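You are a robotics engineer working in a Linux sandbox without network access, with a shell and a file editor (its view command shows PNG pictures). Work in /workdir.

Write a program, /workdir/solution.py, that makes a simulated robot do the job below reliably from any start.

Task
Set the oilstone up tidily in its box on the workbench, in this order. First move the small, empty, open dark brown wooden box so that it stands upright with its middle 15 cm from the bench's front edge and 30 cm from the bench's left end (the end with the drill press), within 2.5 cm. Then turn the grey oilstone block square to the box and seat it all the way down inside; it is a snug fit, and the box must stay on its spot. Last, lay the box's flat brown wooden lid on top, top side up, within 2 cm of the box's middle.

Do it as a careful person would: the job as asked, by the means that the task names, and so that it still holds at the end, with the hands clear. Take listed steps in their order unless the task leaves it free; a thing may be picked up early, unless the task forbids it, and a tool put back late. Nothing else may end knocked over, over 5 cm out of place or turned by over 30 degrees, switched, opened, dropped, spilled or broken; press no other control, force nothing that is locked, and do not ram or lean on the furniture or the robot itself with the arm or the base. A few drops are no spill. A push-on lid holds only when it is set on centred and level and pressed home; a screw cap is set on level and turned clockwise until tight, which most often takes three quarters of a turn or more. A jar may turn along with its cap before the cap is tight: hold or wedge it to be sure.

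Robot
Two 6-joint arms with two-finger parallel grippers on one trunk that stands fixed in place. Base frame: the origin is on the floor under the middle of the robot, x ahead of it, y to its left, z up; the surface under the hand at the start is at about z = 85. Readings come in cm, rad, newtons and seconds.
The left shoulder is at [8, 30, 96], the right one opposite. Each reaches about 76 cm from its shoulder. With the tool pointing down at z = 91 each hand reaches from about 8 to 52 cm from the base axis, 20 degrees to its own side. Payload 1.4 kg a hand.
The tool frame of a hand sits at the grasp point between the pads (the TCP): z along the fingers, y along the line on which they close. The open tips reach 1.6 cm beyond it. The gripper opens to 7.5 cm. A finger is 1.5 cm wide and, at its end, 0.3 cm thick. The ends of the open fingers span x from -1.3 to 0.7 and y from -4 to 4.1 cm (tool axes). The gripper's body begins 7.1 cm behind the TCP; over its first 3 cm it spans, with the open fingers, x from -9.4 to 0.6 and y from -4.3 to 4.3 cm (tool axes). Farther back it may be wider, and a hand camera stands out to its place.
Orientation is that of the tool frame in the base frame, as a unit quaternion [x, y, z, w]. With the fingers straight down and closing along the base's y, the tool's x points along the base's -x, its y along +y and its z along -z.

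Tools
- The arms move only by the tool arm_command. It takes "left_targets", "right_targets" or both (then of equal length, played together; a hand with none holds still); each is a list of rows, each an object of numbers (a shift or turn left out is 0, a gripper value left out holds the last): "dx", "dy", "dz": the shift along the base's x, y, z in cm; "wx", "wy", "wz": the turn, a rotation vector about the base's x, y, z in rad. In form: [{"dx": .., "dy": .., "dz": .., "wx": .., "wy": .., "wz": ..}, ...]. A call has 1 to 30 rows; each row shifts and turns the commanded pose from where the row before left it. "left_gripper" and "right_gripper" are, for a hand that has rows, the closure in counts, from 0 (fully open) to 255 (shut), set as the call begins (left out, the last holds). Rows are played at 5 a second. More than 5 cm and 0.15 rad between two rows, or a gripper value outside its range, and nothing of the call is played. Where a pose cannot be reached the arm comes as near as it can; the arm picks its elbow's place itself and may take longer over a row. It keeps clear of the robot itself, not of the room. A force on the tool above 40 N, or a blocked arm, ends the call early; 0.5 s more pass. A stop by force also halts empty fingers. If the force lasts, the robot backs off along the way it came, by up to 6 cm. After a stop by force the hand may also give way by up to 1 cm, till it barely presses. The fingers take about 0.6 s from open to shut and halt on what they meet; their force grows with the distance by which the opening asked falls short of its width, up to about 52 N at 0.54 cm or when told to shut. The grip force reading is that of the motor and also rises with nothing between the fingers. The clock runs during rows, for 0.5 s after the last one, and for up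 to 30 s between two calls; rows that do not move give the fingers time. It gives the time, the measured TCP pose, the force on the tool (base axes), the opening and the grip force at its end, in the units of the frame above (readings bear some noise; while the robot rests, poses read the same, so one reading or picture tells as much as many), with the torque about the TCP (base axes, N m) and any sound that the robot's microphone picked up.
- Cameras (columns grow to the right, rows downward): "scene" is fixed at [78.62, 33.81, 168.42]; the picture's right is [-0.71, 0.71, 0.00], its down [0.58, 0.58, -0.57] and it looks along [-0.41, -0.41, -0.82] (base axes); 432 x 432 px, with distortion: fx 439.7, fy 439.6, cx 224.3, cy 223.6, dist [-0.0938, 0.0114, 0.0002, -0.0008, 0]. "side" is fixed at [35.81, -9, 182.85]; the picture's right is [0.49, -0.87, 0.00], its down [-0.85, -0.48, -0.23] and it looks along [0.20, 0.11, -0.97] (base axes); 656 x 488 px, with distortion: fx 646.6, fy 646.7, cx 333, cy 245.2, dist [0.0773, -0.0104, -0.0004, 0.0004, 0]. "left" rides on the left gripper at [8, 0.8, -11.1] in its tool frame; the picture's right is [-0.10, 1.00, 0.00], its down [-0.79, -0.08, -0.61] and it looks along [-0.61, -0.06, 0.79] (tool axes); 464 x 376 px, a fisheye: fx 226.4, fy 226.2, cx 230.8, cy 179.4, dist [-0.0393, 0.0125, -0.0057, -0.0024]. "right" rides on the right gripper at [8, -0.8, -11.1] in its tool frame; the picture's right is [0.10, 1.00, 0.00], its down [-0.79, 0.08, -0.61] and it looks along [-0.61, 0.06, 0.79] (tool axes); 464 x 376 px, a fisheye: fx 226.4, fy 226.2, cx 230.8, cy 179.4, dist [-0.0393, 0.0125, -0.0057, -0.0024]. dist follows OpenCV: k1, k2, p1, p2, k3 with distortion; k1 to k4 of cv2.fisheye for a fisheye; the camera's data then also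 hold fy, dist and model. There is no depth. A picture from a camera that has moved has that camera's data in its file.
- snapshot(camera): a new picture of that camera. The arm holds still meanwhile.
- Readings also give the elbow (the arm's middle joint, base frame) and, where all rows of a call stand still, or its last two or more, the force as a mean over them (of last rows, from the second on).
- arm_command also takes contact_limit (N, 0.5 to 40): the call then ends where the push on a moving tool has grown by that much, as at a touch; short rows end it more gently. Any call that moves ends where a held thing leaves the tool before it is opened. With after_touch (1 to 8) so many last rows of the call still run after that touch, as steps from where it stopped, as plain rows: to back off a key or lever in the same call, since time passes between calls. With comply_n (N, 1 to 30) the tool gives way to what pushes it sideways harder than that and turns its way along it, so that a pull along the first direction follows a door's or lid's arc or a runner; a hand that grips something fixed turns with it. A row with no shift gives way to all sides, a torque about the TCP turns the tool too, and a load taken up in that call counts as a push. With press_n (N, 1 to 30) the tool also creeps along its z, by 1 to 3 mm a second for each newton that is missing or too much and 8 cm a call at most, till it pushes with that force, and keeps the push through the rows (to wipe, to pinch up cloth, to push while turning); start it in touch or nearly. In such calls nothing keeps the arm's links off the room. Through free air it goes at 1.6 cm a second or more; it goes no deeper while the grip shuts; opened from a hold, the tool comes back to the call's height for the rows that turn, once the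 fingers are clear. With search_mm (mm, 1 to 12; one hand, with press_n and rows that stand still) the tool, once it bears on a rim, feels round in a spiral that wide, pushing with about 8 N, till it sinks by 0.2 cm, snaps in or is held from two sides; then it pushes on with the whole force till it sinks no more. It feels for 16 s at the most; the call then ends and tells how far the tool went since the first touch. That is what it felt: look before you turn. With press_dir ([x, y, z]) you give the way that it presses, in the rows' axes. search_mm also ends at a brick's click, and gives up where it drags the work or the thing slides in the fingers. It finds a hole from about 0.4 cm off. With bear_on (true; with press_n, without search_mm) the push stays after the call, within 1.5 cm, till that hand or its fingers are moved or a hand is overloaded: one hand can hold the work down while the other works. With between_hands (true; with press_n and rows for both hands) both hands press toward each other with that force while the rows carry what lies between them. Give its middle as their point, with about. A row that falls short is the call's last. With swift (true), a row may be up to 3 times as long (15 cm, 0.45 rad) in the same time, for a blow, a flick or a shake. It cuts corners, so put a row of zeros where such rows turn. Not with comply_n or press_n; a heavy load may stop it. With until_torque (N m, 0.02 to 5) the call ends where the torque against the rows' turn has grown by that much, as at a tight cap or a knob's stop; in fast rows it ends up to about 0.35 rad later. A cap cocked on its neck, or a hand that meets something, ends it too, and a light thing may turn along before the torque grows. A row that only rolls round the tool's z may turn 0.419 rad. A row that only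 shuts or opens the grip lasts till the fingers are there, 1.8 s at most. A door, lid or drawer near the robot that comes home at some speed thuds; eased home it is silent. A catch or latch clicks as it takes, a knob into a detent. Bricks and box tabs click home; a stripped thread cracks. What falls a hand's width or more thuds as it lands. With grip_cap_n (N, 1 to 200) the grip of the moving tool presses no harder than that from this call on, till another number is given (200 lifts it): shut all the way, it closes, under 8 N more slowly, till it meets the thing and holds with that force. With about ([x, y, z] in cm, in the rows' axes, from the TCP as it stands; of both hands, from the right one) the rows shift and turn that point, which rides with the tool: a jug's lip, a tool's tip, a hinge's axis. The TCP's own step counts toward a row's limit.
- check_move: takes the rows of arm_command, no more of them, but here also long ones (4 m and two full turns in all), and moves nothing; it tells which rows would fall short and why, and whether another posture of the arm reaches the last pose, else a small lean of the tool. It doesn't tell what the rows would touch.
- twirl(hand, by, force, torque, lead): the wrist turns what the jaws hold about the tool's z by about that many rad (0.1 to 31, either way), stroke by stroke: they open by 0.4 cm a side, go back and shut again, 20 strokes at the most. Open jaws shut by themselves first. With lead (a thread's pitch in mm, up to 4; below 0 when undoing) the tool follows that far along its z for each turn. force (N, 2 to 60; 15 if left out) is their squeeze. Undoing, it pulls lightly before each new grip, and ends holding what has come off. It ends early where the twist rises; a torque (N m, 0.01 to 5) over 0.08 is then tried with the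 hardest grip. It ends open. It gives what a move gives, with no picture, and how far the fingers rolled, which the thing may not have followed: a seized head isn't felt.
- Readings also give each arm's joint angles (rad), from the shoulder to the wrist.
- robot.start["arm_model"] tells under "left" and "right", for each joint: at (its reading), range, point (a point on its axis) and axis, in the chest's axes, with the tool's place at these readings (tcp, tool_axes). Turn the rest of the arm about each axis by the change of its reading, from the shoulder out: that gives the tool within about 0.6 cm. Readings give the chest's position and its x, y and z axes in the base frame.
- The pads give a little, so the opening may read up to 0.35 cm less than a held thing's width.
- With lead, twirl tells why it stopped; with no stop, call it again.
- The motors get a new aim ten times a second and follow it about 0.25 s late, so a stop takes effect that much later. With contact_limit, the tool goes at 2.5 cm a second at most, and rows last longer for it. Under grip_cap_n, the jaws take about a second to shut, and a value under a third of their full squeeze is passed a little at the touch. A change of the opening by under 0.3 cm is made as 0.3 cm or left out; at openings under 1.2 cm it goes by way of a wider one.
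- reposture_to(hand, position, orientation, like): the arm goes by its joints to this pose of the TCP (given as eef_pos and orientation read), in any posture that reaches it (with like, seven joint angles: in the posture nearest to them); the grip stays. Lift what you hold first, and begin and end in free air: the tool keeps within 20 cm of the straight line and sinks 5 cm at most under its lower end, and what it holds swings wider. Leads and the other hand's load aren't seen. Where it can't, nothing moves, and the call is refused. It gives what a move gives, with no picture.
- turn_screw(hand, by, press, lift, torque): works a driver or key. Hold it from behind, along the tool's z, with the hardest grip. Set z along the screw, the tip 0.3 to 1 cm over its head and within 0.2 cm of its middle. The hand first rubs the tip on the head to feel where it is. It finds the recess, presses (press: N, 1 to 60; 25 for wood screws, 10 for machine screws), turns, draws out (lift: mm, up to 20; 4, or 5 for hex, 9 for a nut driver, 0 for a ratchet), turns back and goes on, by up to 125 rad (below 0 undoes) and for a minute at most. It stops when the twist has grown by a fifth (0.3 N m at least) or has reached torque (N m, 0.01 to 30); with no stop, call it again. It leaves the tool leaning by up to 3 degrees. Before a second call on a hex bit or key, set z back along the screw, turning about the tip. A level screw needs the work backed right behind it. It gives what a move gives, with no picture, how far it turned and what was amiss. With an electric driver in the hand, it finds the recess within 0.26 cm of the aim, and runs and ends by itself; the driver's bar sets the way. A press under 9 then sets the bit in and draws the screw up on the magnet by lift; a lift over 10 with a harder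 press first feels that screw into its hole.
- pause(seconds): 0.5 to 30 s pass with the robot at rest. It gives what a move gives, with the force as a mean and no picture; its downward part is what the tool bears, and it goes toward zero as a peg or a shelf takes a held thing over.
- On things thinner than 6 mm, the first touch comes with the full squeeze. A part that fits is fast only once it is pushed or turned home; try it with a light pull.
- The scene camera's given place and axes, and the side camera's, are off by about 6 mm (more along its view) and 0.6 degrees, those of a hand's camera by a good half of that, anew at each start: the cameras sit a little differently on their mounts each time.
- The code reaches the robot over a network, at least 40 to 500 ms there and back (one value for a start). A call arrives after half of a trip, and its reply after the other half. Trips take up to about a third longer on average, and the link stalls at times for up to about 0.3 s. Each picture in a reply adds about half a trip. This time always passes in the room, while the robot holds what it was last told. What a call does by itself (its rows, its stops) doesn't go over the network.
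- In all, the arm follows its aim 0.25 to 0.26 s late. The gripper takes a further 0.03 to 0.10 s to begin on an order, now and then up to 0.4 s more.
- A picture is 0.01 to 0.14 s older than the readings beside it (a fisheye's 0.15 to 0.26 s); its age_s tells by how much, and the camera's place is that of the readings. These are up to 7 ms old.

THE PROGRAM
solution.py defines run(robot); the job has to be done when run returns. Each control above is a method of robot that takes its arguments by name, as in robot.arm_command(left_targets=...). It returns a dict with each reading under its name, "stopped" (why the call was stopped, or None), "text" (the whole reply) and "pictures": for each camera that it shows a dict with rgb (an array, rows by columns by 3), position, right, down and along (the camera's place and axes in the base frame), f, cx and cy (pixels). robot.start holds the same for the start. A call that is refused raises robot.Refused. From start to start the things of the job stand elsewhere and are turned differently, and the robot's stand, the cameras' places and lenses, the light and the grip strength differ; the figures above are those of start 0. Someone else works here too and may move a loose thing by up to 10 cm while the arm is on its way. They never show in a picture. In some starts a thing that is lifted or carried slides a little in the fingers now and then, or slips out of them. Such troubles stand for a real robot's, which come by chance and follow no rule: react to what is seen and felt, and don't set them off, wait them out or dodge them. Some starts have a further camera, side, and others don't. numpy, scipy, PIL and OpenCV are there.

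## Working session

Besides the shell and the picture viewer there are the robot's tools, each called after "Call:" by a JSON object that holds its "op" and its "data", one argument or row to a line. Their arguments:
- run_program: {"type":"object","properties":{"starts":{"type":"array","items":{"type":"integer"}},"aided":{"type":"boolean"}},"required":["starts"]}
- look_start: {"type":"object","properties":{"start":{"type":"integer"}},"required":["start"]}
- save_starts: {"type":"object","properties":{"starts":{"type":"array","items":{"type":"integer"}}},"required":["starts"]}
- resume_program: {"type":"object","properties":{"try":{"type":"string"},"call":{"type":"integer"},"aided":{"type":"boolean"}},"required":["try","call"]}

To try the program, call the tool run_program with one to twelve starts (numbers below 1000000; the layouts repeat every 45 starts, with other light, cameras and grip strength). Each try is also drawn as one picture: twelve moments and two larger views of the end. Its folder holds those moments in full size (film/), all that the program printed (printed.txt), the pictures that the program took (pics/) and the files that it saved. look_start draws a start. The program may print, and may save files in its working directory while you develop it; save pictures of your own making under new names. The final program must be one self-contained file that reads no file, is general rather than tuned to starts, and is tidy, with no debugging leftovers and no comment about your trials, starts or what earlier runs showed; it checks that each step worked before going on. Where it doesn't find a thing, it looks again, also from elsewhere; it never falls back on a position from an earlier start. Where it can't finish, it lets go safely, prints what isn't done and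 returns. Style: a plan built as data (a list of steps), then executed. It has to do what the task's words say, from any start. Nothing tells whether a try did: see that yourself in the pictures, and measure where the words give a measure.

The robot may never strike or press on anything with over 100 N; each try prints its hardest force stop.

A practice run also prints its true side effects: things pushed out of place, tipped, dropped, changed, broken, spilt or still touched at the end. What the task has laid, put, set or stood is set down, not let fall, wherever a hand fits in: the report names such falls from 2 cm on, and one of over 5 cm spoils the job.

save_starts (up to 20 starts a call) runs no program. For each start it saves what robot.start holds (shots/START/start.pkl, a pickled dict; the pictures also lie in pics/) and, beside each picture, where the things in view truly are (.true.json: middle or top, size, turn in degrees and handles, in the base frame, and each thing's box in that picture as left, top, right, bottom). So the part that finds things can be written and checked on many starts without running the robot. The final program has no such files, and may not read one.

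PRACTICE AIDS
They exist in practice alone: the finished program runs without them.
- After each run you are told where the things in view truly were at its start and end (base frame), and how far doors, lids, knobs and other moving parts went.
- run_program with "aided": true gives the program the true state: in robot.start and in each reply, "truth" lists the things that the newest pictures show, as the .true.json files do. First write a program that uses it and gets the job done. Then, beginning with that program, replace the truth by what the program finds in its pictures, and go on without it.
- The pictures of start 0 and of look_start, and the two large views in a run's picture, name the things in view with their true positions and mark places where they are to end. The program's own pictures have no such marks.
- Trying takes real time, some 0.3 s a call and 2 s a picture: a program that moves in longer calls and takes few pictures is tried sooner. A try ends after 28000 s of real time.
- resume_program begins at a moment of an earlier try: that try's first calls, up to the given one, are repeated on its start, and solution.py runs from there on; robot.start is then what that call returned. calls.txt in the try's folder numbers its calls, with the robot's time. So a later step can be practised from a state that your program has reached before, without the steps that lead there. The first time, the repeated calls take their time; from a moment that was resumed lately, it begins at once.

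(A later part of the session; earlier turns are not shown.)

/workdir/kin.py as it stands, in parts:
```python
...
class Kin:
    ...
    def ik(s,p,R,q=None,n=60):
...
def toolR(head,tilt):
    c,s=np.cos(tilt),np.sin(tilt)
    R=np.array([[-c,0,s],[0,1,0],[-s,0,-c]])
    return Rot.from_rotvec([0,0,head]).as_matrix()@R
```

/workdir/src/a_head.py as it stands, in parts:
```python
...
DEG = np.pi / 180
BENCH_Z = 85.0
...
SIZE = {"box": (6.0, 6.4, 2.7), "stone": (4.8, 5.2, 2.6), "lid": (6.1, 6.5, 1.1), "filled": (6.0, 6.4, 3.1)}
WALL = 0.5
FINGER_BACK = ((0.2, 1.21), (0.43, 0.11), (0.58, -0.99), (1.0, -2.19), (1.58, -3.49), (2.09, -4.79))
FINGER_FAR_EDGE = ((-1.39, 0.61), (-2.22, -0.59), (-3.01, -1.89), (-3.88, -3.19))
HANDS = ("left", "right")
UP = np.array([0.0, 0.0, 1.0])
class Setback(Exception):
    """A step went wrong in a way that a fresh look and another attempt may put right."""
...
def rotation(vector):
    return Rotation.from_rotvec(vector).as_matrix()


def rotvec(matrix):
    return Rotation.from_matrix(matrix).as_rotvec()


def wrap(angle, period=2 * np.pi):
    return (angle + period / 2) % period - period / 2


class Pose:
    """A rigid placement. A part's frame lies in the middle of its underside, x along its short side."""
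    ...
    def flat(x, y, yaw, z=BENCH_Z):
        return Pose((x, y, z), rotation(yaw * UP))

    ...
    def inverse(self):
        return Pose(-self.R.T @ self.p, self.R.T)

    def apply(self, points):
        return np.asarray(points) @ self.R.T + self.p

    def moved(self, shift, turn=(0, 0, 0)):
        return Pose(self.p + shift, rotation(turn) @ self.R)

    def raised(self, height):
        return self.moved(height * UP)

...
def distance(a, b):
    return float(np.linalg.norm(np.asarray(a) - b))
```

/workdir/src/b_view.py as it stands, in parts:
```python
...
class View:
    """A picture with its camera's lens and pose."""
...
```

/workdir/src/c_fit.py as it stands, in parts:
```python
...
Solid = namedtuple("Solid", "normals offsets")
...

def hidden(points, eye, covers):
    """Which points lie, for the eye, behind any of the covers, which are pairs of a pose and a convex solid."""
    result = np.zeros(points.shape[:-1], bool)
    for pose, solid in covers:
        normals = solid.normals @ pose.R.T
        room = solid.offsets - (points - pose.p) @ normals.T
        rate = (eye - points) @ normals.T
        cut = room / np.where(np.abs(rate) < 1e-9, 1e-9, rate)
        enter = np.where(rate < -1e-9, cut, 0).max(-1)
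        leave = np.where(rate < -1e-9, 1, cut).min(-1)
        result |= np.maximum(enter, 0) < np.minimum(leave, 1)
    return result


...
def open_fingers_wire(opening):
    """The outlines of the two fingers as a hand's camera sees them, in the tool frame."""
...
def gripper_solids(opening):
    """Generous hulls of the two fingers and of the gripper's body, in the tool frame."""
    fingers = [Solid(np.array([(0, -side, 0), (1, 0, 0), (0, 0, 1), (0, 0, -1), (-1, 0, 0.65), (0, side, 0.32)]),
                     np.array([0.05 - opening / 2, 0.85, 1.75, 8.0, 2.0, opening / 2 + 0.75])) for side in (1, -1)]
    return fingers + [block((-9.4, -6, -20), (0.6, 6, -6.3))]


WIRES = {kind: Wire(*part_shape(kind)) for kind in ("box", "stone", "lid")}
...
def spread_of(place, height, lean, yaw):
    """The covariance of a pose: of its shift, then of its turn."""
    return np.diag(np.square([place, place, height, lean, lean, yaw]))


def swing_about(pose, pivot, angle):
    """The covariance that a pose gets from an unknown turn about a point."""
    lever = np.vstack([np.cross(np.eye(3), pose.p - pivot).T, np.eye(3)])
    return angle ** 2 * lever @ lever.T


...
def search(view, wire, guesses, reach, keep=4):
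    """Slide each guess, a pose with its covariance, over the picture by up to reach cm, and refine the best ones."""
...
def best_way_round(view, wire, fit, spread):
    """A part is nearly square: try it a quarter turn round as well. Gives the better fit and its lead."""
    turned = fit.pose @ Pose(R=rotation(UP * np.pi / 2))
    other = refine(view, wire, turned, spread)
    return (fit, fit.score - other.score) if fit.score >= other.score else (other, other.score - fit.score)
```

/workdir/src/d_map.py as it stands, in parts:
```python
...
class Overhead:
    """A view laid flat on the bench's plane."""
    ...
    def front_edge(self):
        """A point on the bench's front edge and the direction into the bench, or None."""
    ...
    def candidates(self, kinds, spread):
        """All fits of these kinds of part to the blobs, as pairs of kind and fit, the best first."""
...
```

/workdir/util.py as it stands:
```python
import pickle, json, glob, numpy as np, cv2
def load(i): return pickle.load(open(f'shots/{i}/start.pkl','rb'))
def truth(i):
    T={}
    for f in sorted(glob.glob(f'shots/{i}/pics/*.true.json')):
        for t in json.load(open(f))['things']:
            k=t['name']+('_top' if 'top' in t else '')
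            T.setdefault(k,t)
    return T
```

```bash
cd /workdir && mkdir -p dev && sed -i '/self.last = /d' src/d_map.py && cat > src/e_arm.py <<'EOF'
# ---------------------------------------------------------------- the arms

Held = namedtuple("Held", "kind pose")
TINY = 0.01 * DEG


def tool_axes(heading, tilt):
    """The orientation of a hand whose fingers lean from straight down toward the heading."""
    return rotation(heading * UP) @ rotation((0, np.pi - tilt, 0))


def forward_of(tool):
    """The level direction in which a hand faces, away from its camera."""
    ahead = np.cross(tool.R[:, 1], UP)
    return ahead / np.linalg.norm(ahead)


def short_of(tool, back, up):
    return tool.moved(up * UP - back * forward_of(tool))


class Arm:
    """One arm, and what its camera has taught about how far the hand truly is from where it is read."""

    def __init__(self, robot, hand):
        self.robot, self.hand = robot, hand
        self.offset, self.slant, self.doubt = np.zeros(3), np.eye(3), 2.0
        self.held = None
        self._read(robot.start)
        self._measure_links(robot.start["arm_model"][hand], robot.start["chest position"])
        self.parking = Pose((21.0, 1.1 * self.base[1], BENCH_Z + 15), tool_axes(0, 0))
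        view = View(robot.start["pictures"][hand])
        self.mount = self.given_mount = self.reading.inverse() @ view.pose
        self.mount_score = 0.5
        self._find_mount(view)

    @property
    def pose(self):
        return Pose(self.reading.p + self.offset, self.slant @ self.reading.R)

    @property
    def load(self):
        """The pose of the part in the fingers."""
        return self.pose @ self.held.pose

    # reach

    def _measure_links(self, model, chest):
        self.base, shoulder, _, elbow, knuckle, pivot, roll = np.array(model["point"]) + chest
        tool = Pose(np.add(model["tcp"], chest), np.transpose(model["tool_axes"]))
        wrist = roll + tool.R[:, 2] * ((pivot - roll) @ tool.R[:, 2])
        self.wrist, self.wrist_link = tool.inverse().apply(wrist), distance(wrist, knuckle)
        self.shoulder = np.array([distance(shoulder[:2], self.base[:2]), shoulder[2]])
        self.length = distance(shoulder, elbow) + distance(elbow, knuckle)

    def slack(self, tool):
        """How much farther the arm could stretch with its hand at this pose."""
        wrist = tool.apply(self.wrist)
        radius = distance(wrist[:2], self.base[:2])
        along = np.array([tool.R[:2, 2] @ (wrist - self.base)[:2] / radius, tool.R[2, 2]])
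        knuckle = (radius, wrist[2]) - self.wrist_link * along / np.linalg.norm(along)
        return self.length - distance(knuckle, self.shoulder)

    def twist(self, tool):
        """The angle between the way the hand faces and the way from the shoulder to it."""
        outward = (tool.p - self.base)[:2]
        return np.arccos(np.clip(forward_of(tool)[:2] @ outward / np.linalg.norm(outward), -1, 1))

    # moving

    def _read(self, reply):
        axes = Rotation.from_quat(reply[self.hand + "_orientation"]).as_matrix()
        self.reading = Pose(reply[self.hand + "_eef_pos"], axes)
        self.opening = reply[self.hand + "_opening"]

    def _play(self, rows, **options):
        reply = self.robot.arm_command(**{self.hand + "_targets": rows}, **options)
        self._read(reply)
        if self.held and self.opening < min(SIZE[self.held.kind][:2]) - 0.8:
            kind, self.held = self.held.kind, None
            raise Setback(f"the {kind} has left the fingers")
        if reply["stopped"]:
            raise Setback(f"the {self.hand} arm was stopped: {reply['stopped']}")

    def nudge(self, shift, turn=(0, 0, 0), stride=1.0):
        """Shift and turn the arm's aim, by about stride cm a row."""
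        length = max(np.linalg.norm(shift), 20 * np.linalg.norm(turn))
        count = int(np.clip(np.ceil(length / stride), 1, 29))
        self.doubt = min(self.doubt + 0.05 * length, 2.0)
        row = dict(zip(("dx", "dy", "dz", "wx", "wy", "wz"), (np.r_[shift, turn] / count).tolist()))
        self._play([row] * count + [{"dx": 0.0}])

    def go(self, target, stride=1.0, within=None):
        """Move straight to a pose. With within, make up for the joints' friction until the hand is that near."""
        for attempt in range(5):
            shift = target.p - self.pose.p
            turn = rotvec(self.slant.T @ target.R @ self.reading.R.T)
            miss = max(np.linalg.norm(shift), 8 * np.linalg.norm(turn))
            if attempt and (within is None or miss < within):
                return
            if attempt > 1 and miss > 1.0:
                raise Setback(f"the {self.hand} hand does not get where it should")
            self.nudge(shift, turn, stride)

    def rise(self, height):
        """Go up, and a little back, until the hand is at least that high over the bench."""
        missing = BENCH_Z + height - self.pose.p[2]
        if missing > 0:
            self.go(short_of(self.pose, 0.3 * missing, missing + 1), stride=2.0)

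    def park(self):
        if distance(self.reading.p, self.parking.p) > 5:
            self.rise(11)
            self.offset, self.slant = np.zeros(3), np.eye(3)
            self.go(self.parking, stride=2.8)

    def lower(self, most):
        """Go down in short steps until the hand no longer follows, then take the push off. Tells if it touched."""
        start, push = self.pose.p[2], 0.0
        while start - self.pose.p[2] < most:
            before = self.pose.p[2]
            self.nudge(0.15 * forward_of(self.pose) - 0.5 * UP, stride=0.3)
            sunk = before - self.pose.p[2]
            push = push + 0.5 - sunk if sunk < 0.3 else 0.0
            if push > 0.7:
                self.nudge(push * (UP - 0.3 * forward_of(self.pose)))
                return True
        return False

    def fingers(self, opening):
        self.held = None
        closure = int(np.clip(round(255 * (1 - opening / OPENING)), 0, 255))
        self._play([{"dx": 0.0}] * 4, **{self.hand + "_gripper": closure})

    # seeing

    def _find_mount(self, view):
        """The open fingers show where the camera truly sits on the hand."""
        tool = view.pose @ self.given_mount.inverse()
        spread = spread_of(0.4, 0.4, TINY, TINY) + swing_about(tool, view.pose.p, 0.35 * DEG)
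        ray = (view.pose.p - tool.p) / distance(view.pose.p, tool.p)
        guesses = [(tool.moved(step * ray), spread) for step in np.linspace(-1.2, 1.2, 9)]
        fit = search(view, open_fingers_wire(self.opening), guesses, 1.0)
        if fit.score > self.mount_score:
            self.mount, self.mount_score = fit.pose.inverse() @ view.pose, fit.score

    def _follow_load(self, view):
        """Measure how the held part lies in the fingers: it can slide along the pads and swing between them."""
        wire, load, axes = WIRES[self.held.kind], self.load, self.pose.R
        both = np.kron(np.eye(2), axes)
        spread = both @ np.diag(np.square([0.4, 0.15, 0.4, 1.5 * DEG, 5 * DEG, 1.5 * DEG])) @ both.T
        guesses = [(load.moved(step * view.pose.R[:, 2], swing * axes[:, 1]), spread)
                   for step, swing in product((0, -0.6, 0.6), (0, -7 * DEG, 7 * DEG))]
        fit = search(view, wire, guesses, 1.0)
        if fit.score > 0.4:
            self.held = Held(self.held.kind, self.pose.inverse() @ fit.pose)

    def look(self):
        """A picture from the hand's camera, placed where that is believed to be."""
        view = View(self.robot.snapshot(camera=self.hand)["pictures"][self.hand])
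        self.reading = view.pose @ self.given_mount.inverse()
        if self.opening > OPENING - 0.2 and self.mount_score < 0.75:
            self._find_mount(view)
        view.pose = self.pose @ self.mount
        view.covers = [(self.pose, solid) for solid in gripper_solids(self.opening)]
        if self.held:
            self._follow_load(view)
            view.covers += [(self.load, padded(solid, 0.1)) for solid in WIRES[self.held.kind].solids]
        return view

    def sight(self, view, kind, believed):
        """Find a part that stands level near where it is believed to be, and correct the hand's pose by it.

        Gives the part's pose, with the turn that it is seen to have, or None.
        """
        wire, tcp, doubt = WIRES[kind], self.pose.p, self.doubt
        ray = (believed.p - view.pose.p) / distance(believed.p, view.pose.p)
        spread = spread_of(doubt, 0.75 * doubt, TINY, 4 * DEG * doubt) + swing_about(believed, tcp, 2 * DEG * doubt)
        steps = np.linspace(-doubt, doubt, 1 + 2 * int(np.ceil(1.5 * doubt)))
        guesses = [(believed.moved(1.5 * far * ray, 4 * DEG * turn * UP), spread) for far, turn in product(steps, steps)]
        fit = search(view, wire, guesses, 2.25 * doubt)
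        if doubt > 1.9:
            fit = best_way_round(view, wire, fit, spread)[0]
        if fit.score < 0.45:
            return None
        level = rotation(np.cross(fit.pose.R[:, 2], UP))
        self.slant, self.doubt = level @ self.slant, 0.3
        self.offset += believed.p - tcp - level @ (fit.pose.p - tcp)
        return Pose(believed.p, rotation(Pose(R=level @ fit.pose.R).yaw * UP))


EOF
python3 - <<'EOF'
import re
s=open('/workdir/src/a_head.py').read()
s=s.replace('WALL = 0.5\n','WALL = 0.5\nOPENING = 7.5\n')
open('/workdir/src/a_head.py','w').write(s)
s=open('/workdir/src/c_fit.py').read()
s=s.replace('def hidden(points','def padded(solid, margin):\n    return Solid(solid.normals, solid.offsets + margin)\n\n\ndef hidden(points')
open('/workdir/src/c_fit.py','w').write(s)
EOF
tail -c 300 src/d_map.py | cat -A | tail -4
cat > t8.py <<'EOF'
from util import *
exec(''.join(open(f).read() for f in sorted(glob.glob('src/[a-e]_*.py'))))
from kin import *
class Rb: start=load(0)
a=Arm(Rb,'left'); print(a.wrist,a.wrist_link,a.shoulder,a.length,a.mount.p,a.given_mount.p,a.mount_score)
print(np.abs(tool_axes(.3,.5)-toolR(.3,.5)).max(), forward_of(Pose(R=tool_axes(.3,.5))))
k=Kin(Rb.start['arm_model']['left'])
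for off in (0,25,45,65):
  for tilt in (0,10,20,30,40,45,50):
    out=[]
    for sl in (0.1,2,4):
        r=max(r for r in np.arange(30,75,.1) if a.slack(Pose((6+r,30,87.8),tool_axes(off*DEG,tilt*DEG)))>sl); out.append(round(r,1))
    q,e=k.ik(np.array([6+out[1],30,87.8]),tool_axes(off*DEG,tilt*DEG),n=300)
    print(off,tilt,out,np.round(q,2),round(e,2))
EOF
OMP_NUM_THREADS=1 python3 t8.py
```

```text
                    fits.append((kind, fit))$
        return sorted(fits, key=lambda item: -item[1].score)$
$
$
[-4.40221683e+00 -2.44585853e-03 -1.66340997e+01] 7.396781283928921 [ 2.000025 96.      ] 51.628835425321824 [  8.28771376   0.77612816 -11.54050553] [  8.11158518   0.7821037  -11.08370424] 0.8354781578803155
2.220446049250313e-16 [ 0.95533649  0.29552021 -0.        ]
0 0 [np.float64(46.6), np.float64(44.6), np.float64(42.5)] [-0.    0.97  0.8   1.37  1.57 -0.  ] 0.0
0 10 [np.float64(50.7), np.float64(48.7), np.float64(46.6)] [-0.    0.96  0.8   1.2   1.57 -0.  ] 0.0
0 20 [np.float64(55.1), np.float64(53.0), np.float64(50.9)] [-0.    0.96  0.81  1.01  1.57 -0.  ] 0.01
0 30 [np.float64(59.5), np.float64(57.5), np.float64(55.4)] [-0.    0.99  0.81  0.82  1.57 -0.  ] 0.0
0 40 [np.float64(63.9), np.float64(61.9), np.float64(59.8)] [-0.    1.03  0.81  0.61  1.57 -0.  ] 0.0
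0 45 [np.float64(66.0), np.float64(64.0), np.float64(61.9)] [-0.    1.05  0.81  0.5   1.57 -0.  ] 0.0
0 50 [np.float64(68.0), np.float64(66.0), np.float64(64.0)] [-0.    1.08  0.81  0.38  1.57 -0.  ] 0.0
25 0 [np.float64(47.0), np.float64(45.0), np.float64(42.8)] [-0.04  0.97  0.8   1.37  1.57  0.4 ] 0.0
25 10 [np.float64(50.7), np.float64(48.7), np.float64(46.6)] [-0.01  0.96  0.81  1.22  1.64  0.42] 0.0
25 20 [np.float64(54.7), np.float64(52.6), np.float64(50.5)] [0.01 0.96 0.81 1.05 1.72 0.43] 0.0
25 30 [np.float64(58.7), np.float64(56.7), np.float64(54.6)] [0.04 0.99 0.8  0.87 1.8  0.42] 0.0
25 40 [np.float64(62.7), np.float64(60.7), np.float64(58.6)] [0.06 1.02 0.8  0.68 1.88 0.39] 0.0
25 45 [np.float64(64.6), np.float64(62.6), np.float64(60.6)] [0.07 1.04 0.81 0.57 1.92 0.37] 0.0
25 50 [np.float64(66.5), np.float64(64.5), np.float64(62.4)] [0.08 1.07 0.81 0.46 1.96 0.35] 0.0
45 0 [np.float64(47.8), np.float64(45.8), np.float64(43.7)] [-0.06  0.97  0.8   1.37  1.57  0.72] 0.0
45 10 [np.float64(50.7), np.float64(48.7), np.float64(46.6)] [-0.02  0.96  0.81  1.25  1.69  0.76] 0.0
45 20 [np.float64(53.8), np.float64(51.8), np.float64(49.7)] [0.02 0.97 0.8  1.13 1.82 0.78] 0.0
45 30 [np.float64(56.9), np.float64(54.9), np.float64(52.8)] [0.06 0.98 0.8  0.99 1.95 0.78] 0.0
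45 40 [np.float64(60.0), np.float64(58.0), np.float64(55.9)] [0.1  1.01 0.8  0.84 2.09 0.75] 0.0
45 45 [np.float64(61.5), np.float64(59.5), np.float64(57.4)] [0.11 1.03 0.81 0.75 2.16 0.73] 0.0
45 50 [np.float64(63.0), np.float64(61.1), np.float64(59.0)] [0.13 1.06 0.8  0.66 2.22 0.7 ] 0.0
65 0 [np.float64(49.0), np.float64(47.0), np.float64(44.8)] [-0.08  0.97  0.8   1.37  1.57  1.05] 0.0
65 10 [np.float64(50.8), np.float64(48.8), np.float64(46.6)] [-0.03  0.96  0.8   1.3   1.73  1.1 ] 0.0
65 20 [np.float64(52.5), np.float64(50.5), np.float64(48.4)] [0.03 0.96 0.81 1.23 1.89 1.14] 0.0
65 30 [np.float64(54.3), np.float64(52.2), np.float64(50.1)] [0.08 0.97 0.81 1.16 2.06 1.17] 0.0
65 40 [np.float64(55.9), np.float64(53.9), np.float64(51.7)] [0.13 1.   0.8  1.09 2.23 1.18] 0.01
65 45 [np.float64(56.7), np.float64(54.7), np.float64(52.5)] [0.15 1.01 0.8  1.05 2.32 1.18] 0.01
65 50 [np.float64(57.5), np.float64(55.5), np.float64(53.3)] [0.17 1.03 0.8  1.01 2.4  1.17] 0.0
```

```bash
cd /workdir && cat > src/f_plan.py <<'EOF'
# ---------------------------------------------------------------- choosing grips

Move = namedtuple("Move", "cost arm grip target")
TIP_HEIGHT = {"box": 1.25, "filled": 1.0, "stone": 1.35, "lid": 0.2}
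TILTS = np.arange(10, 56, 5) * DEG
FINGER_POINTS = [(x, side * y, z) for side in (1, -1) for x, y, z in
                 ((0.7, 4.0, 1.6), (-0.6, 4.0, 1.6), (0.7, 4.4, -1.0), (-2.2, 4.2, -0.6), (0.7, 5.3, -3.5))]
CAMERA_POINT, CAMERA_RADIUS = (8.0, 0.0, -11.1), 2.0
ENTRY_LEAN = 9 * DEG


def grips_on(kind):
    """The ways to hold a part, each a cost of its own and a pose of the hand in the part's frame."""
    for quarter, tilt, off_centre in product(range(4), TILTS, (0.0,) if kind == "stone" else (0.0, 1.5)):
        height = TIP_HEIGHT[kind] + 1.6 * np.cos(tilt) + 0.7 * np.sin(tilt)
        tool = short_of(Pose(height * UP, tool_axes(quarter * np.pi / 2, tilt)), 0.9 * np.sin(tilt) + off_centre, 0)
        wide = quarter % 2 == 0 and kind != "stone"
        yield ((tilt - 15 * DEG) / (25 * DEG)) ** 2 + 1.5 * off_centre + 0.2 * wide, tool


def gaps(points, kind, pose):
    """The distances of points from a part."""
    half = np.array(SIZE[kind]) / 2
    outside = np.abs(pose.inverse().apply(points) - half * UP) - half
    return np.linalg.norm(np.maximum(outside, 0), axis=-1) + np.minimum(outside.max(-1), 0)


def effort(arm, tool, others):
    """How awkward a pose of the hand is, by the arm's reach and by the room around the fingers and the camera."""
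    twist = arm.twist(tool)
    slack = arm.slack(tool) if twist < 80 * DEG else -1.0
    if slack < 0.3:
        return np.inf
    points = tool.apply([CAMERA_POINT] + FINGER_POINTS)
    room = np.min([np.full(len(points), 9.0)] + [gaps(points, kind, pose) for kind, pose in others], axis=0)
    room[0] = min(room[0], points[0, 2] - BENCH_Z) - CAMERA_RADIUS
    return (twist / (50 * DEG)) ** 2 + 0.4 * max(4.5 - slack, 0) ** 2 + 8 * max(1.3 - room.min(), 0) ** 2


def best_move(arms, kind, source, targets, others):
    """The easiest way for one hand to take a part from source to one of the targets, each a cost and a pose."""
    best = Move(np.inf, None, None, None)
    for arm, (own, grip) in product(arms, GRIPS[kind]):
        picking = own + effort(arm, source @ grip, others)
        for extra, target in targets:
            if picking + extra < best.cost:
                cost = picking + extra + effort(arm, target @ grip, others)
                if cost < best.cost:
                    best = Move(cost, arm, grip, target)
    return best


def far_corner(arm, box):
    """The signs, along the box's own axes, of its corner that is farthest from the shoulder."""
    return np.where((box.p - arm.base) @ box.R < 0, -1.0, 1.0) * (1, 1, 0)


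def stone_at_corner(box, corner, gap, height, lean):
    """The stone leaning into a corner of the box: its low corner is gap from both walls and height over the rim."""
    axes = rotation(lean * np.cross(UP, corner))
    low_corner = corner * (np.array(SIZE["box"]) / 2 - WALL - gap) + (SIZE["box"][2] + height) * UP
    return box @ Pose(low_corner - axes @ (corner * SIZE["stone"] / 2), axes)


def both_ways(pose):
    return [pose, pose @ Pose(R=rotation(np.pi * UP))]


GRIPS = {kind: list(grips_on(kind)) for kind in TIP_HEIGHT}


EOF
cat > src/g_job.py <<'EOF'
# ---------------------------------------------------------------- the job

class Job:
    def __init__(self, robot):
        self.robot = robot
        self.arms = [Arm(robot, hand) for hand in HANDS]
        self.cameras = [name for name in ("scene", "side") if name in robot.start["pictures"]]
        self.parts, self.spot, self.corner = {}, None, None

    def others(self, *kinds):
        return [(kind, pose) for kind, pose in self.parts.items() if kind not in kinds]

    def survey(self):
        for arm in self.arms:
            arm.park()
        maps = [Overhead(View(self.robot.snapshot(camera=name)["pictures"][name])) for name in self.cameras]
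        found = {}
        cands = maps[0].candidates(("box", "stone", "lid"), spread_of(2, 0.15, 0.5 * DEG, 10 * DEG))
        for want in ("box", "stone", "lid"):
            for kind, fit in cands:
                if kind == want and all(distance(fit.pose.xy, p.xy) > 4 for p in found.values()):
                    found[kind] = Pose.flat(*fit.pose.xy, fit.pose.yaw)
                    break
        self.parts = found
        point, inward = maps[0].front_edge()
        self.corner = maps[0].corner(point, inward)
        self.spot = self.corner + FROM_FRONT * inward - FROM_LEFT * inward[::-1] * (-1, 1)

    def find(self, arm, kind):
        pose = arm.sight(arm.look(), kind, self.parts[kind])
        if pose is None:
            raise Setback(f"the {kind} is not where it was")
        self.parts[kind] = pose
        return pose

    def pick(self, kind, move):
        arm, grip = move.arm, move.grip
        for other in self.arms:
            if other is not arm:
                other.park()
        arm.rise(10)
        arm.go(short_of(self.parts[kind] @ grip, 7, 12), stride=2.8)
        for back, up in ((4, 8), (2, 4), (1, 2)):
            arm.go(short_of(self.parts[kind] @ grip, back, up), within=0.5 if up > 3 else 0.2)
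            self.find(arm, kind)
        arm.go(self.parts[kind] @ grip, stride=0.6, within=0.15)
        arm.fingers(0)
        width = np.abs(grip.R[:, 1]) @ SIZE[kind]
        if abs(arm.opening - width) > 0.8:
            raise Setback(f"the fingers have missed the {kind}")
        inside = grip.inverse()
        arm.held = Held(kind, inside)
        arm.go(short_of(arm.pose, 1, 3), within=0.7)
        arm.look()

    def carry(self, arm, target):
        start = arm.load
        legs = int(np.ceil(distance(start.p, target.p) / 8))
        turn = rotvec(target.R @ start.R.T)
        for share in np.arange(1, legs + 1) / legs:
            arm.go(start.moved(share * (target.p - start.p), share * turn) @ arm.held.pose.inverse(), stride=1.6)

    def put_down(self, arm, target):
        kind = arm.held.kind
        self.carry(arm, target.moved(3 * UP - 1.5 * forward_of(arm.pose)))
        arm.look()
        arm.go(target.moved(1.3 * UP - 0.5 * forward_of(arm.pose)) @ arm.held.pose.inverse(), within=0.4)
        arm.lower(4)
        self.parts[kind] = Pose.flat(*arm.load.xy, arm.load.yaw)
        arm.fingers(OPENING)
        arm.go(short_of(arm.pose, 2, 6))

    def stone_targets(self, box):
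        arm = self.arms[0]
        return [(0, stone_at_corner(way, far_corner(arm, way), 0, 0, ENTRY_LEAN)) for way in both_ways(box)]

    def move_box(self):
        targets = []
        for yaw in np.arange(0, 180, 10) * DEG:
            box = Pose.flat(*self.spot, yaw)
            later = best_move(self.arms, "stone", self.parts["stone"], self.stone_targets(box), []).cost
            targets += [(min(later, 20), way) for way in both_ways(box)]
        move = best_move(self.arms, "box", self.parts["box"], targets, self.others("box"))
        self.pick("box", move)
        self.put_down(move.arm, move.target)

    def seat_stone(self):
        move = best_move(self.arms, "stone", self.parts["stone"], self.stone_targets(self.parts["box"]), self.others("stone", "box"))
        arm = move.arm
        self.pick("stone", move)
        box = min(both_ways(self.parts["box"]), key=lambda way: abs(wrap(way.yaw - move.target.yaw)))
        self.parts["box"] = box
        corner = far_corner(arm, box)
        tool = move.target @ move.grip
        side = tool.R[:, 1] * (1, 1, 0) * np.sign(tool.R[:, 1] @ (arm.pose.p - box.p))
        self.carry(arm, box.moved(3.6 * UP + 7.5 * side))
        self.find(arm, "box")
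        def hold_at(gap, height, lean=ENTRY_LEAN, **options):
            arm.go(stone_at_corner(self.parts["box"], corner, gap, height, lean) @ arm.held.pose.inverse(), **options)
        arm.go(arm.pose.raised(1.0), within=0.5)
        hold_at(2.8, 2.4, within=0.6)
        self.find(arm, "box")
        hold_at(1.8, 1.4, within=0.2)
        self.find(arm, "box")
        hold_at(1.1, 0.5, within=0.15)
        self.find(arm, "box")
        hold_at(0.6, -0.45, within=0.15, stride=0.4)
        arm.look()
        hold_at(-0.3, -0.7, stride=0.3)
        arm.look()
        hold_at(-0.35, -1.3, lean=4 * DEG, stride=0.3)
        arm.look()
        hold_at(-0.3, -1.3, lean=0, stride=0.3)
        arm.look()
        arm.fingers(OPENING)
        arm.go(short_of(arm.pose, 2, 6))
        arm.look()
        del self.parts["stone"]
        self.parts["filled"] = self.parts.pop("box")


def run(robot):
    job = Job(robot)
    job.survey()
    job.move_box()
    job.survey()
    job.seat_stone()
    for arm in job.arms:
        arm.park()
EOF
cat > dev/z_dev.py <<'EOF'


# ================= DEV ONLY
import pickle, time, os, traceback
np.set_printoptions(precision=2, suppress=True, linewidth=200)
LOG, NOTE, EV = [], [], []
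TN = {'box': 'oilstone box', 'filled': 'oilstone box', 'closed': 'oilstone box', 'stone': 'oilstone', 'lid': 'oilstone box lid'}
TRUTH = {}
def note(*a):
    NOTE.append(f'[{len(LOG)}] ' + ' '.join(str(x) for x in a))
def tr_str():
    return ' '.join(f"{k}:{TRUTH[TN[k]]['centre']},{TRUTH[TN[k]]['yaw']:.0f},t{TRUTH[TN[k]].get('tilt')}" for k in ('box', 'stone', 'lid') if TN[k] in TRUTH)
def ps(p):
    return f'{p.p} y{p.yaw / DEG:.1f} l{p.lean / DEG:.1f}'
class Proxy:
    def __init__(s, robot, old=None, upto=0):
        s.r, s.old, s.upto = robot, old, upto
        s.start = old[0][2] if old else robot.start
        s.Refused = robot.Refused
        LOG.append(('start', {}, s.start)); s._t(s.start)
    def _t(s, r):
        for t in r.get('truth') or []:
            if 'centre' in t: TRUTH[t['name']] = t
    def __getattr__(s, name):
        def call(**k):
            if s.old and len(LOG) <= s.upto:
                n, kk, r = s.old[len(LOG)]
                assert n == name, (len(LOG), n, name)
            else:
                r = getattr(s.r, name)(**k)
            LOG.append((name, k, r)); s._t(r)
            if name == 'arm_command':
                h = 'left' if 'left_targets' in k else 'right'
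                rows = k[h + '_targets']; tot = np.array([sum(x.get(c, 0) for x in rows) for c in ('dx', 'dy', 'dz', 'wx', 'wy', 'wz')])
                note('  cmd', h[0], tot[:3], (tot[3:] / DEG).round(1), k.get(h + '_gripper', ''), '->', r[h + '_eef_pos'], 'F', r[h + '_contact_force'], 'op', r[h + '_opening'], r['stopped'] or '', 't', r['clock'])
            elif name == 'snapshot':
                note('  snap', k['camera'], tr_str() if r.get('truth') else '')
            return r
        return call
def hook(owner, name, after=None, before=None):
    f = owner[name] if isinstance(owner, dict) else getattr(owner, name)
    def g(*a, **k):
        if before: before(*a, **k)
        r = f(*a, **k)
        if after: after(r, *a, **k)
        return r
    if isinstance(owner, dict): owner[name] = g
    else: setattr(owner, name, g)
LAST = {}
def _a_search(r, view, wire, *a, **k):
    LAST['fit'] = r; LAST['wire'] = wire
hook(globals(), 'search', _a_search)
def _a_bwr(r, *a, **k):
    LAST['fit'] = r[0]; LAST['lead'] = r[1]
hook(globals(), 'best_way_round', _a_bwr)
def _a_sight(r, arm, view, kind, believed, *a, **k):
    f = LAST['fit']
    note('SIGHT', arm.hand, kind, f'sc {f.score:.2f} n {f.seen} d', f.pose.p - believed.p, 'rot', (rotvec(f.pose.R @ believed.R.T) / DEG).round(1), 'off', arm.offset, 'slant', (rotvec(arm.slant) / DEG).round(1))
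    EV.append((len(LOG) - 1, kind, (view.pose.p, view.pose.R), (f.pose.p, f.pose.R), f.score, [((p.p, p.R), tuple(s)) for p, s in view.covers]))
hook(Arm, 'sight', _a_sight)
def _b_load(arm, view): LAST['held'] = arm.held.pose
def _a_load(r, arm, view):
    f = LAST['fit']; o = LAST['held']
    note('LOAD', arm.held.kind, f'sc {f.score:.2f} n {f.seen} d', arm.held.pose.p - o.p, 'rot', (rotvec(arm.held.pose.R @ o.R.T) / DEG).round(1), 'at', ps(arm.load))
    EV.append((len(LOG) - 1, arm.held.kind, (view.pose.p, view.pose.R), (f.pose.p, f.pose.R), f.score, [((p.p, p.R), tuple(s)) for p, s in view.covers]))
hook(Arm, '_follow_load', _a_load, _b_load)
def _b_pick(job, kind, move):
    tool = job.parts[kind] @ move.grip
    note('PICK', kind, move.arm.hand, f'cost {move.cost:.1f} tilt {180 - tool.lean / DEG:.0f} twist {move.arm.twist(tool) / DEG:.0f} slack {move.arm.slack(tool):.1f} -> twist {move.arm.twist(move.target @ move.grip) / DEG:.0f} slack {move.arm.slack(move.target @ move.grip):.1f}', ps(move.target))
hook(Job, 'pick', None, _b_pick)
def _a_survey(r, job, *a, **k):
    note('SURVEY spot', job.spot, *[f'{k}: {ps(p)}' for k, p in job.parts.items()])
hook(Job, 'survey', _a_survey)
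def _sb_init(s, *a):
    Exception.__init__(s, *a); note('SETBACK', *a)
Setback.__init__ = _sb_init
_run = run
def run(robot):
    old = pickle.load(open(RESUME[0], 'rb'))['log'] if RESUME else None
    try:
        _run(Proxy(robot, old, RESUME[1] if RESUME else 0))
    except Exception:
        note(traceback.format_exc()); print(traceback.format_exc()[-400:])
    finally:
        pickle.dump({'log': LOG, 'ev': EV}, open('log.pkl', 'wb'))
        open('notes.txt', 'w').write('\n'.join(NOTE) + '\n')
        print('calls', len(LOG), 'setbacks', [n for n in NOTE if 'SETBACK' in n])
EOF
cat > build.sh <<'EOF'
#!/bin/bash
# build.sh final | dev [log.pkl call]
cd /workdir
cat src/[a-h]_*.py > solution.py
if [ "$1" = dev ]; then
  cat dev/z_dev.py >> solution.py
  if [ -n "$2" ]; then echo "RESUME = ('$2', $3)" >> solution.py; else echo "RESUME = None" >> solution.py; fi
fi
python3 -c "import solution" && wc -l solution.py
EOF
chmod +x build.sh; ./build.sh dev
```

```text
950 solution.py
```

Call:
{"op": "run_program", "data": {
  "starts": [6],
  "aided": true
}}

```text
start 6: the program ran to its end; ended at 122 s after 88 calls; force stops 0; side effects: none; picture: runs/005_start6/film.png
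truly, at the start (base frame, cm): oilstone box middle [57.0, -0.7, 86.3], turned -60.0 degrees; workbench left end top [53.0, 11.0, 85.0], turned -90.0 degrees; oilstone middle [49.4, 15.8, 86.3], turned -55.0 degrees; oilstone box top [57.0, -0.7, 85.5], turned -60.0 degrees; oilstone box lid middle [49.2, -21.4, 85.5], turned -48.0 degrees; raw lid casting middle [68.0, -26.5, 85.7], turned -90.0 degrees; lid blank middle [68.0, -36.0, 85.5], turned -90.0 degrees; lid blank middle [69.5, -31.5, 85.5], turned -90.0 degrees; raw lid casting middle [69.5, -22.5, 85.7], turned -90.0 degrees; needle file middle [66.7, -46.5, 85.1], turned -86.0 degrees; safety goggles middle [75.0, 20.0, 88.7], turned -75.0 degrees; mixing cup middle [71.0, -17.5, 87.4], turned -90.0 degrees; stirring stick middle [75.0, -26.5, 85.1], turned -82.0 degrees; silicone lid mould middle [73.0, -45.0, 86.6], turned -90.0 degrees; kitchen scale tare button middle [69.5, -7.5, 86.9], slid to -0.0 (shut 0.0, open 0.2); part-a resin bottle middle [81.5, -35.0, 90.6], turned -80.0 degrees
truly, at the end (base frame, cm): oilstone box middle [56.5, 4.3, 86.3], turned -59.0 degrees; workbench left end top [53.0, 11.0, 85.0], turned -90.0 degrees; oilstone middle [56.4, 4.3, 86.8], turned -59.0 degrees; oilstone box top [56.5, 4.3, 85.5], turned -59.0 degrees; oilstone box lid middle [49.2, -21.4, 85.5], turned -48.0 degrees
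truly, parts that move: kitchen scale tare button slides from 0 (shut) to 2 (open) mm: -0 at the start, -0 to -0 on the way, -0 at the end; disc sander switch turns from -24 (shut) to 24 (open) degrees: -24 at the start, -24 to -24 on the way, -24 at the end
calls 89 setbacks []
```

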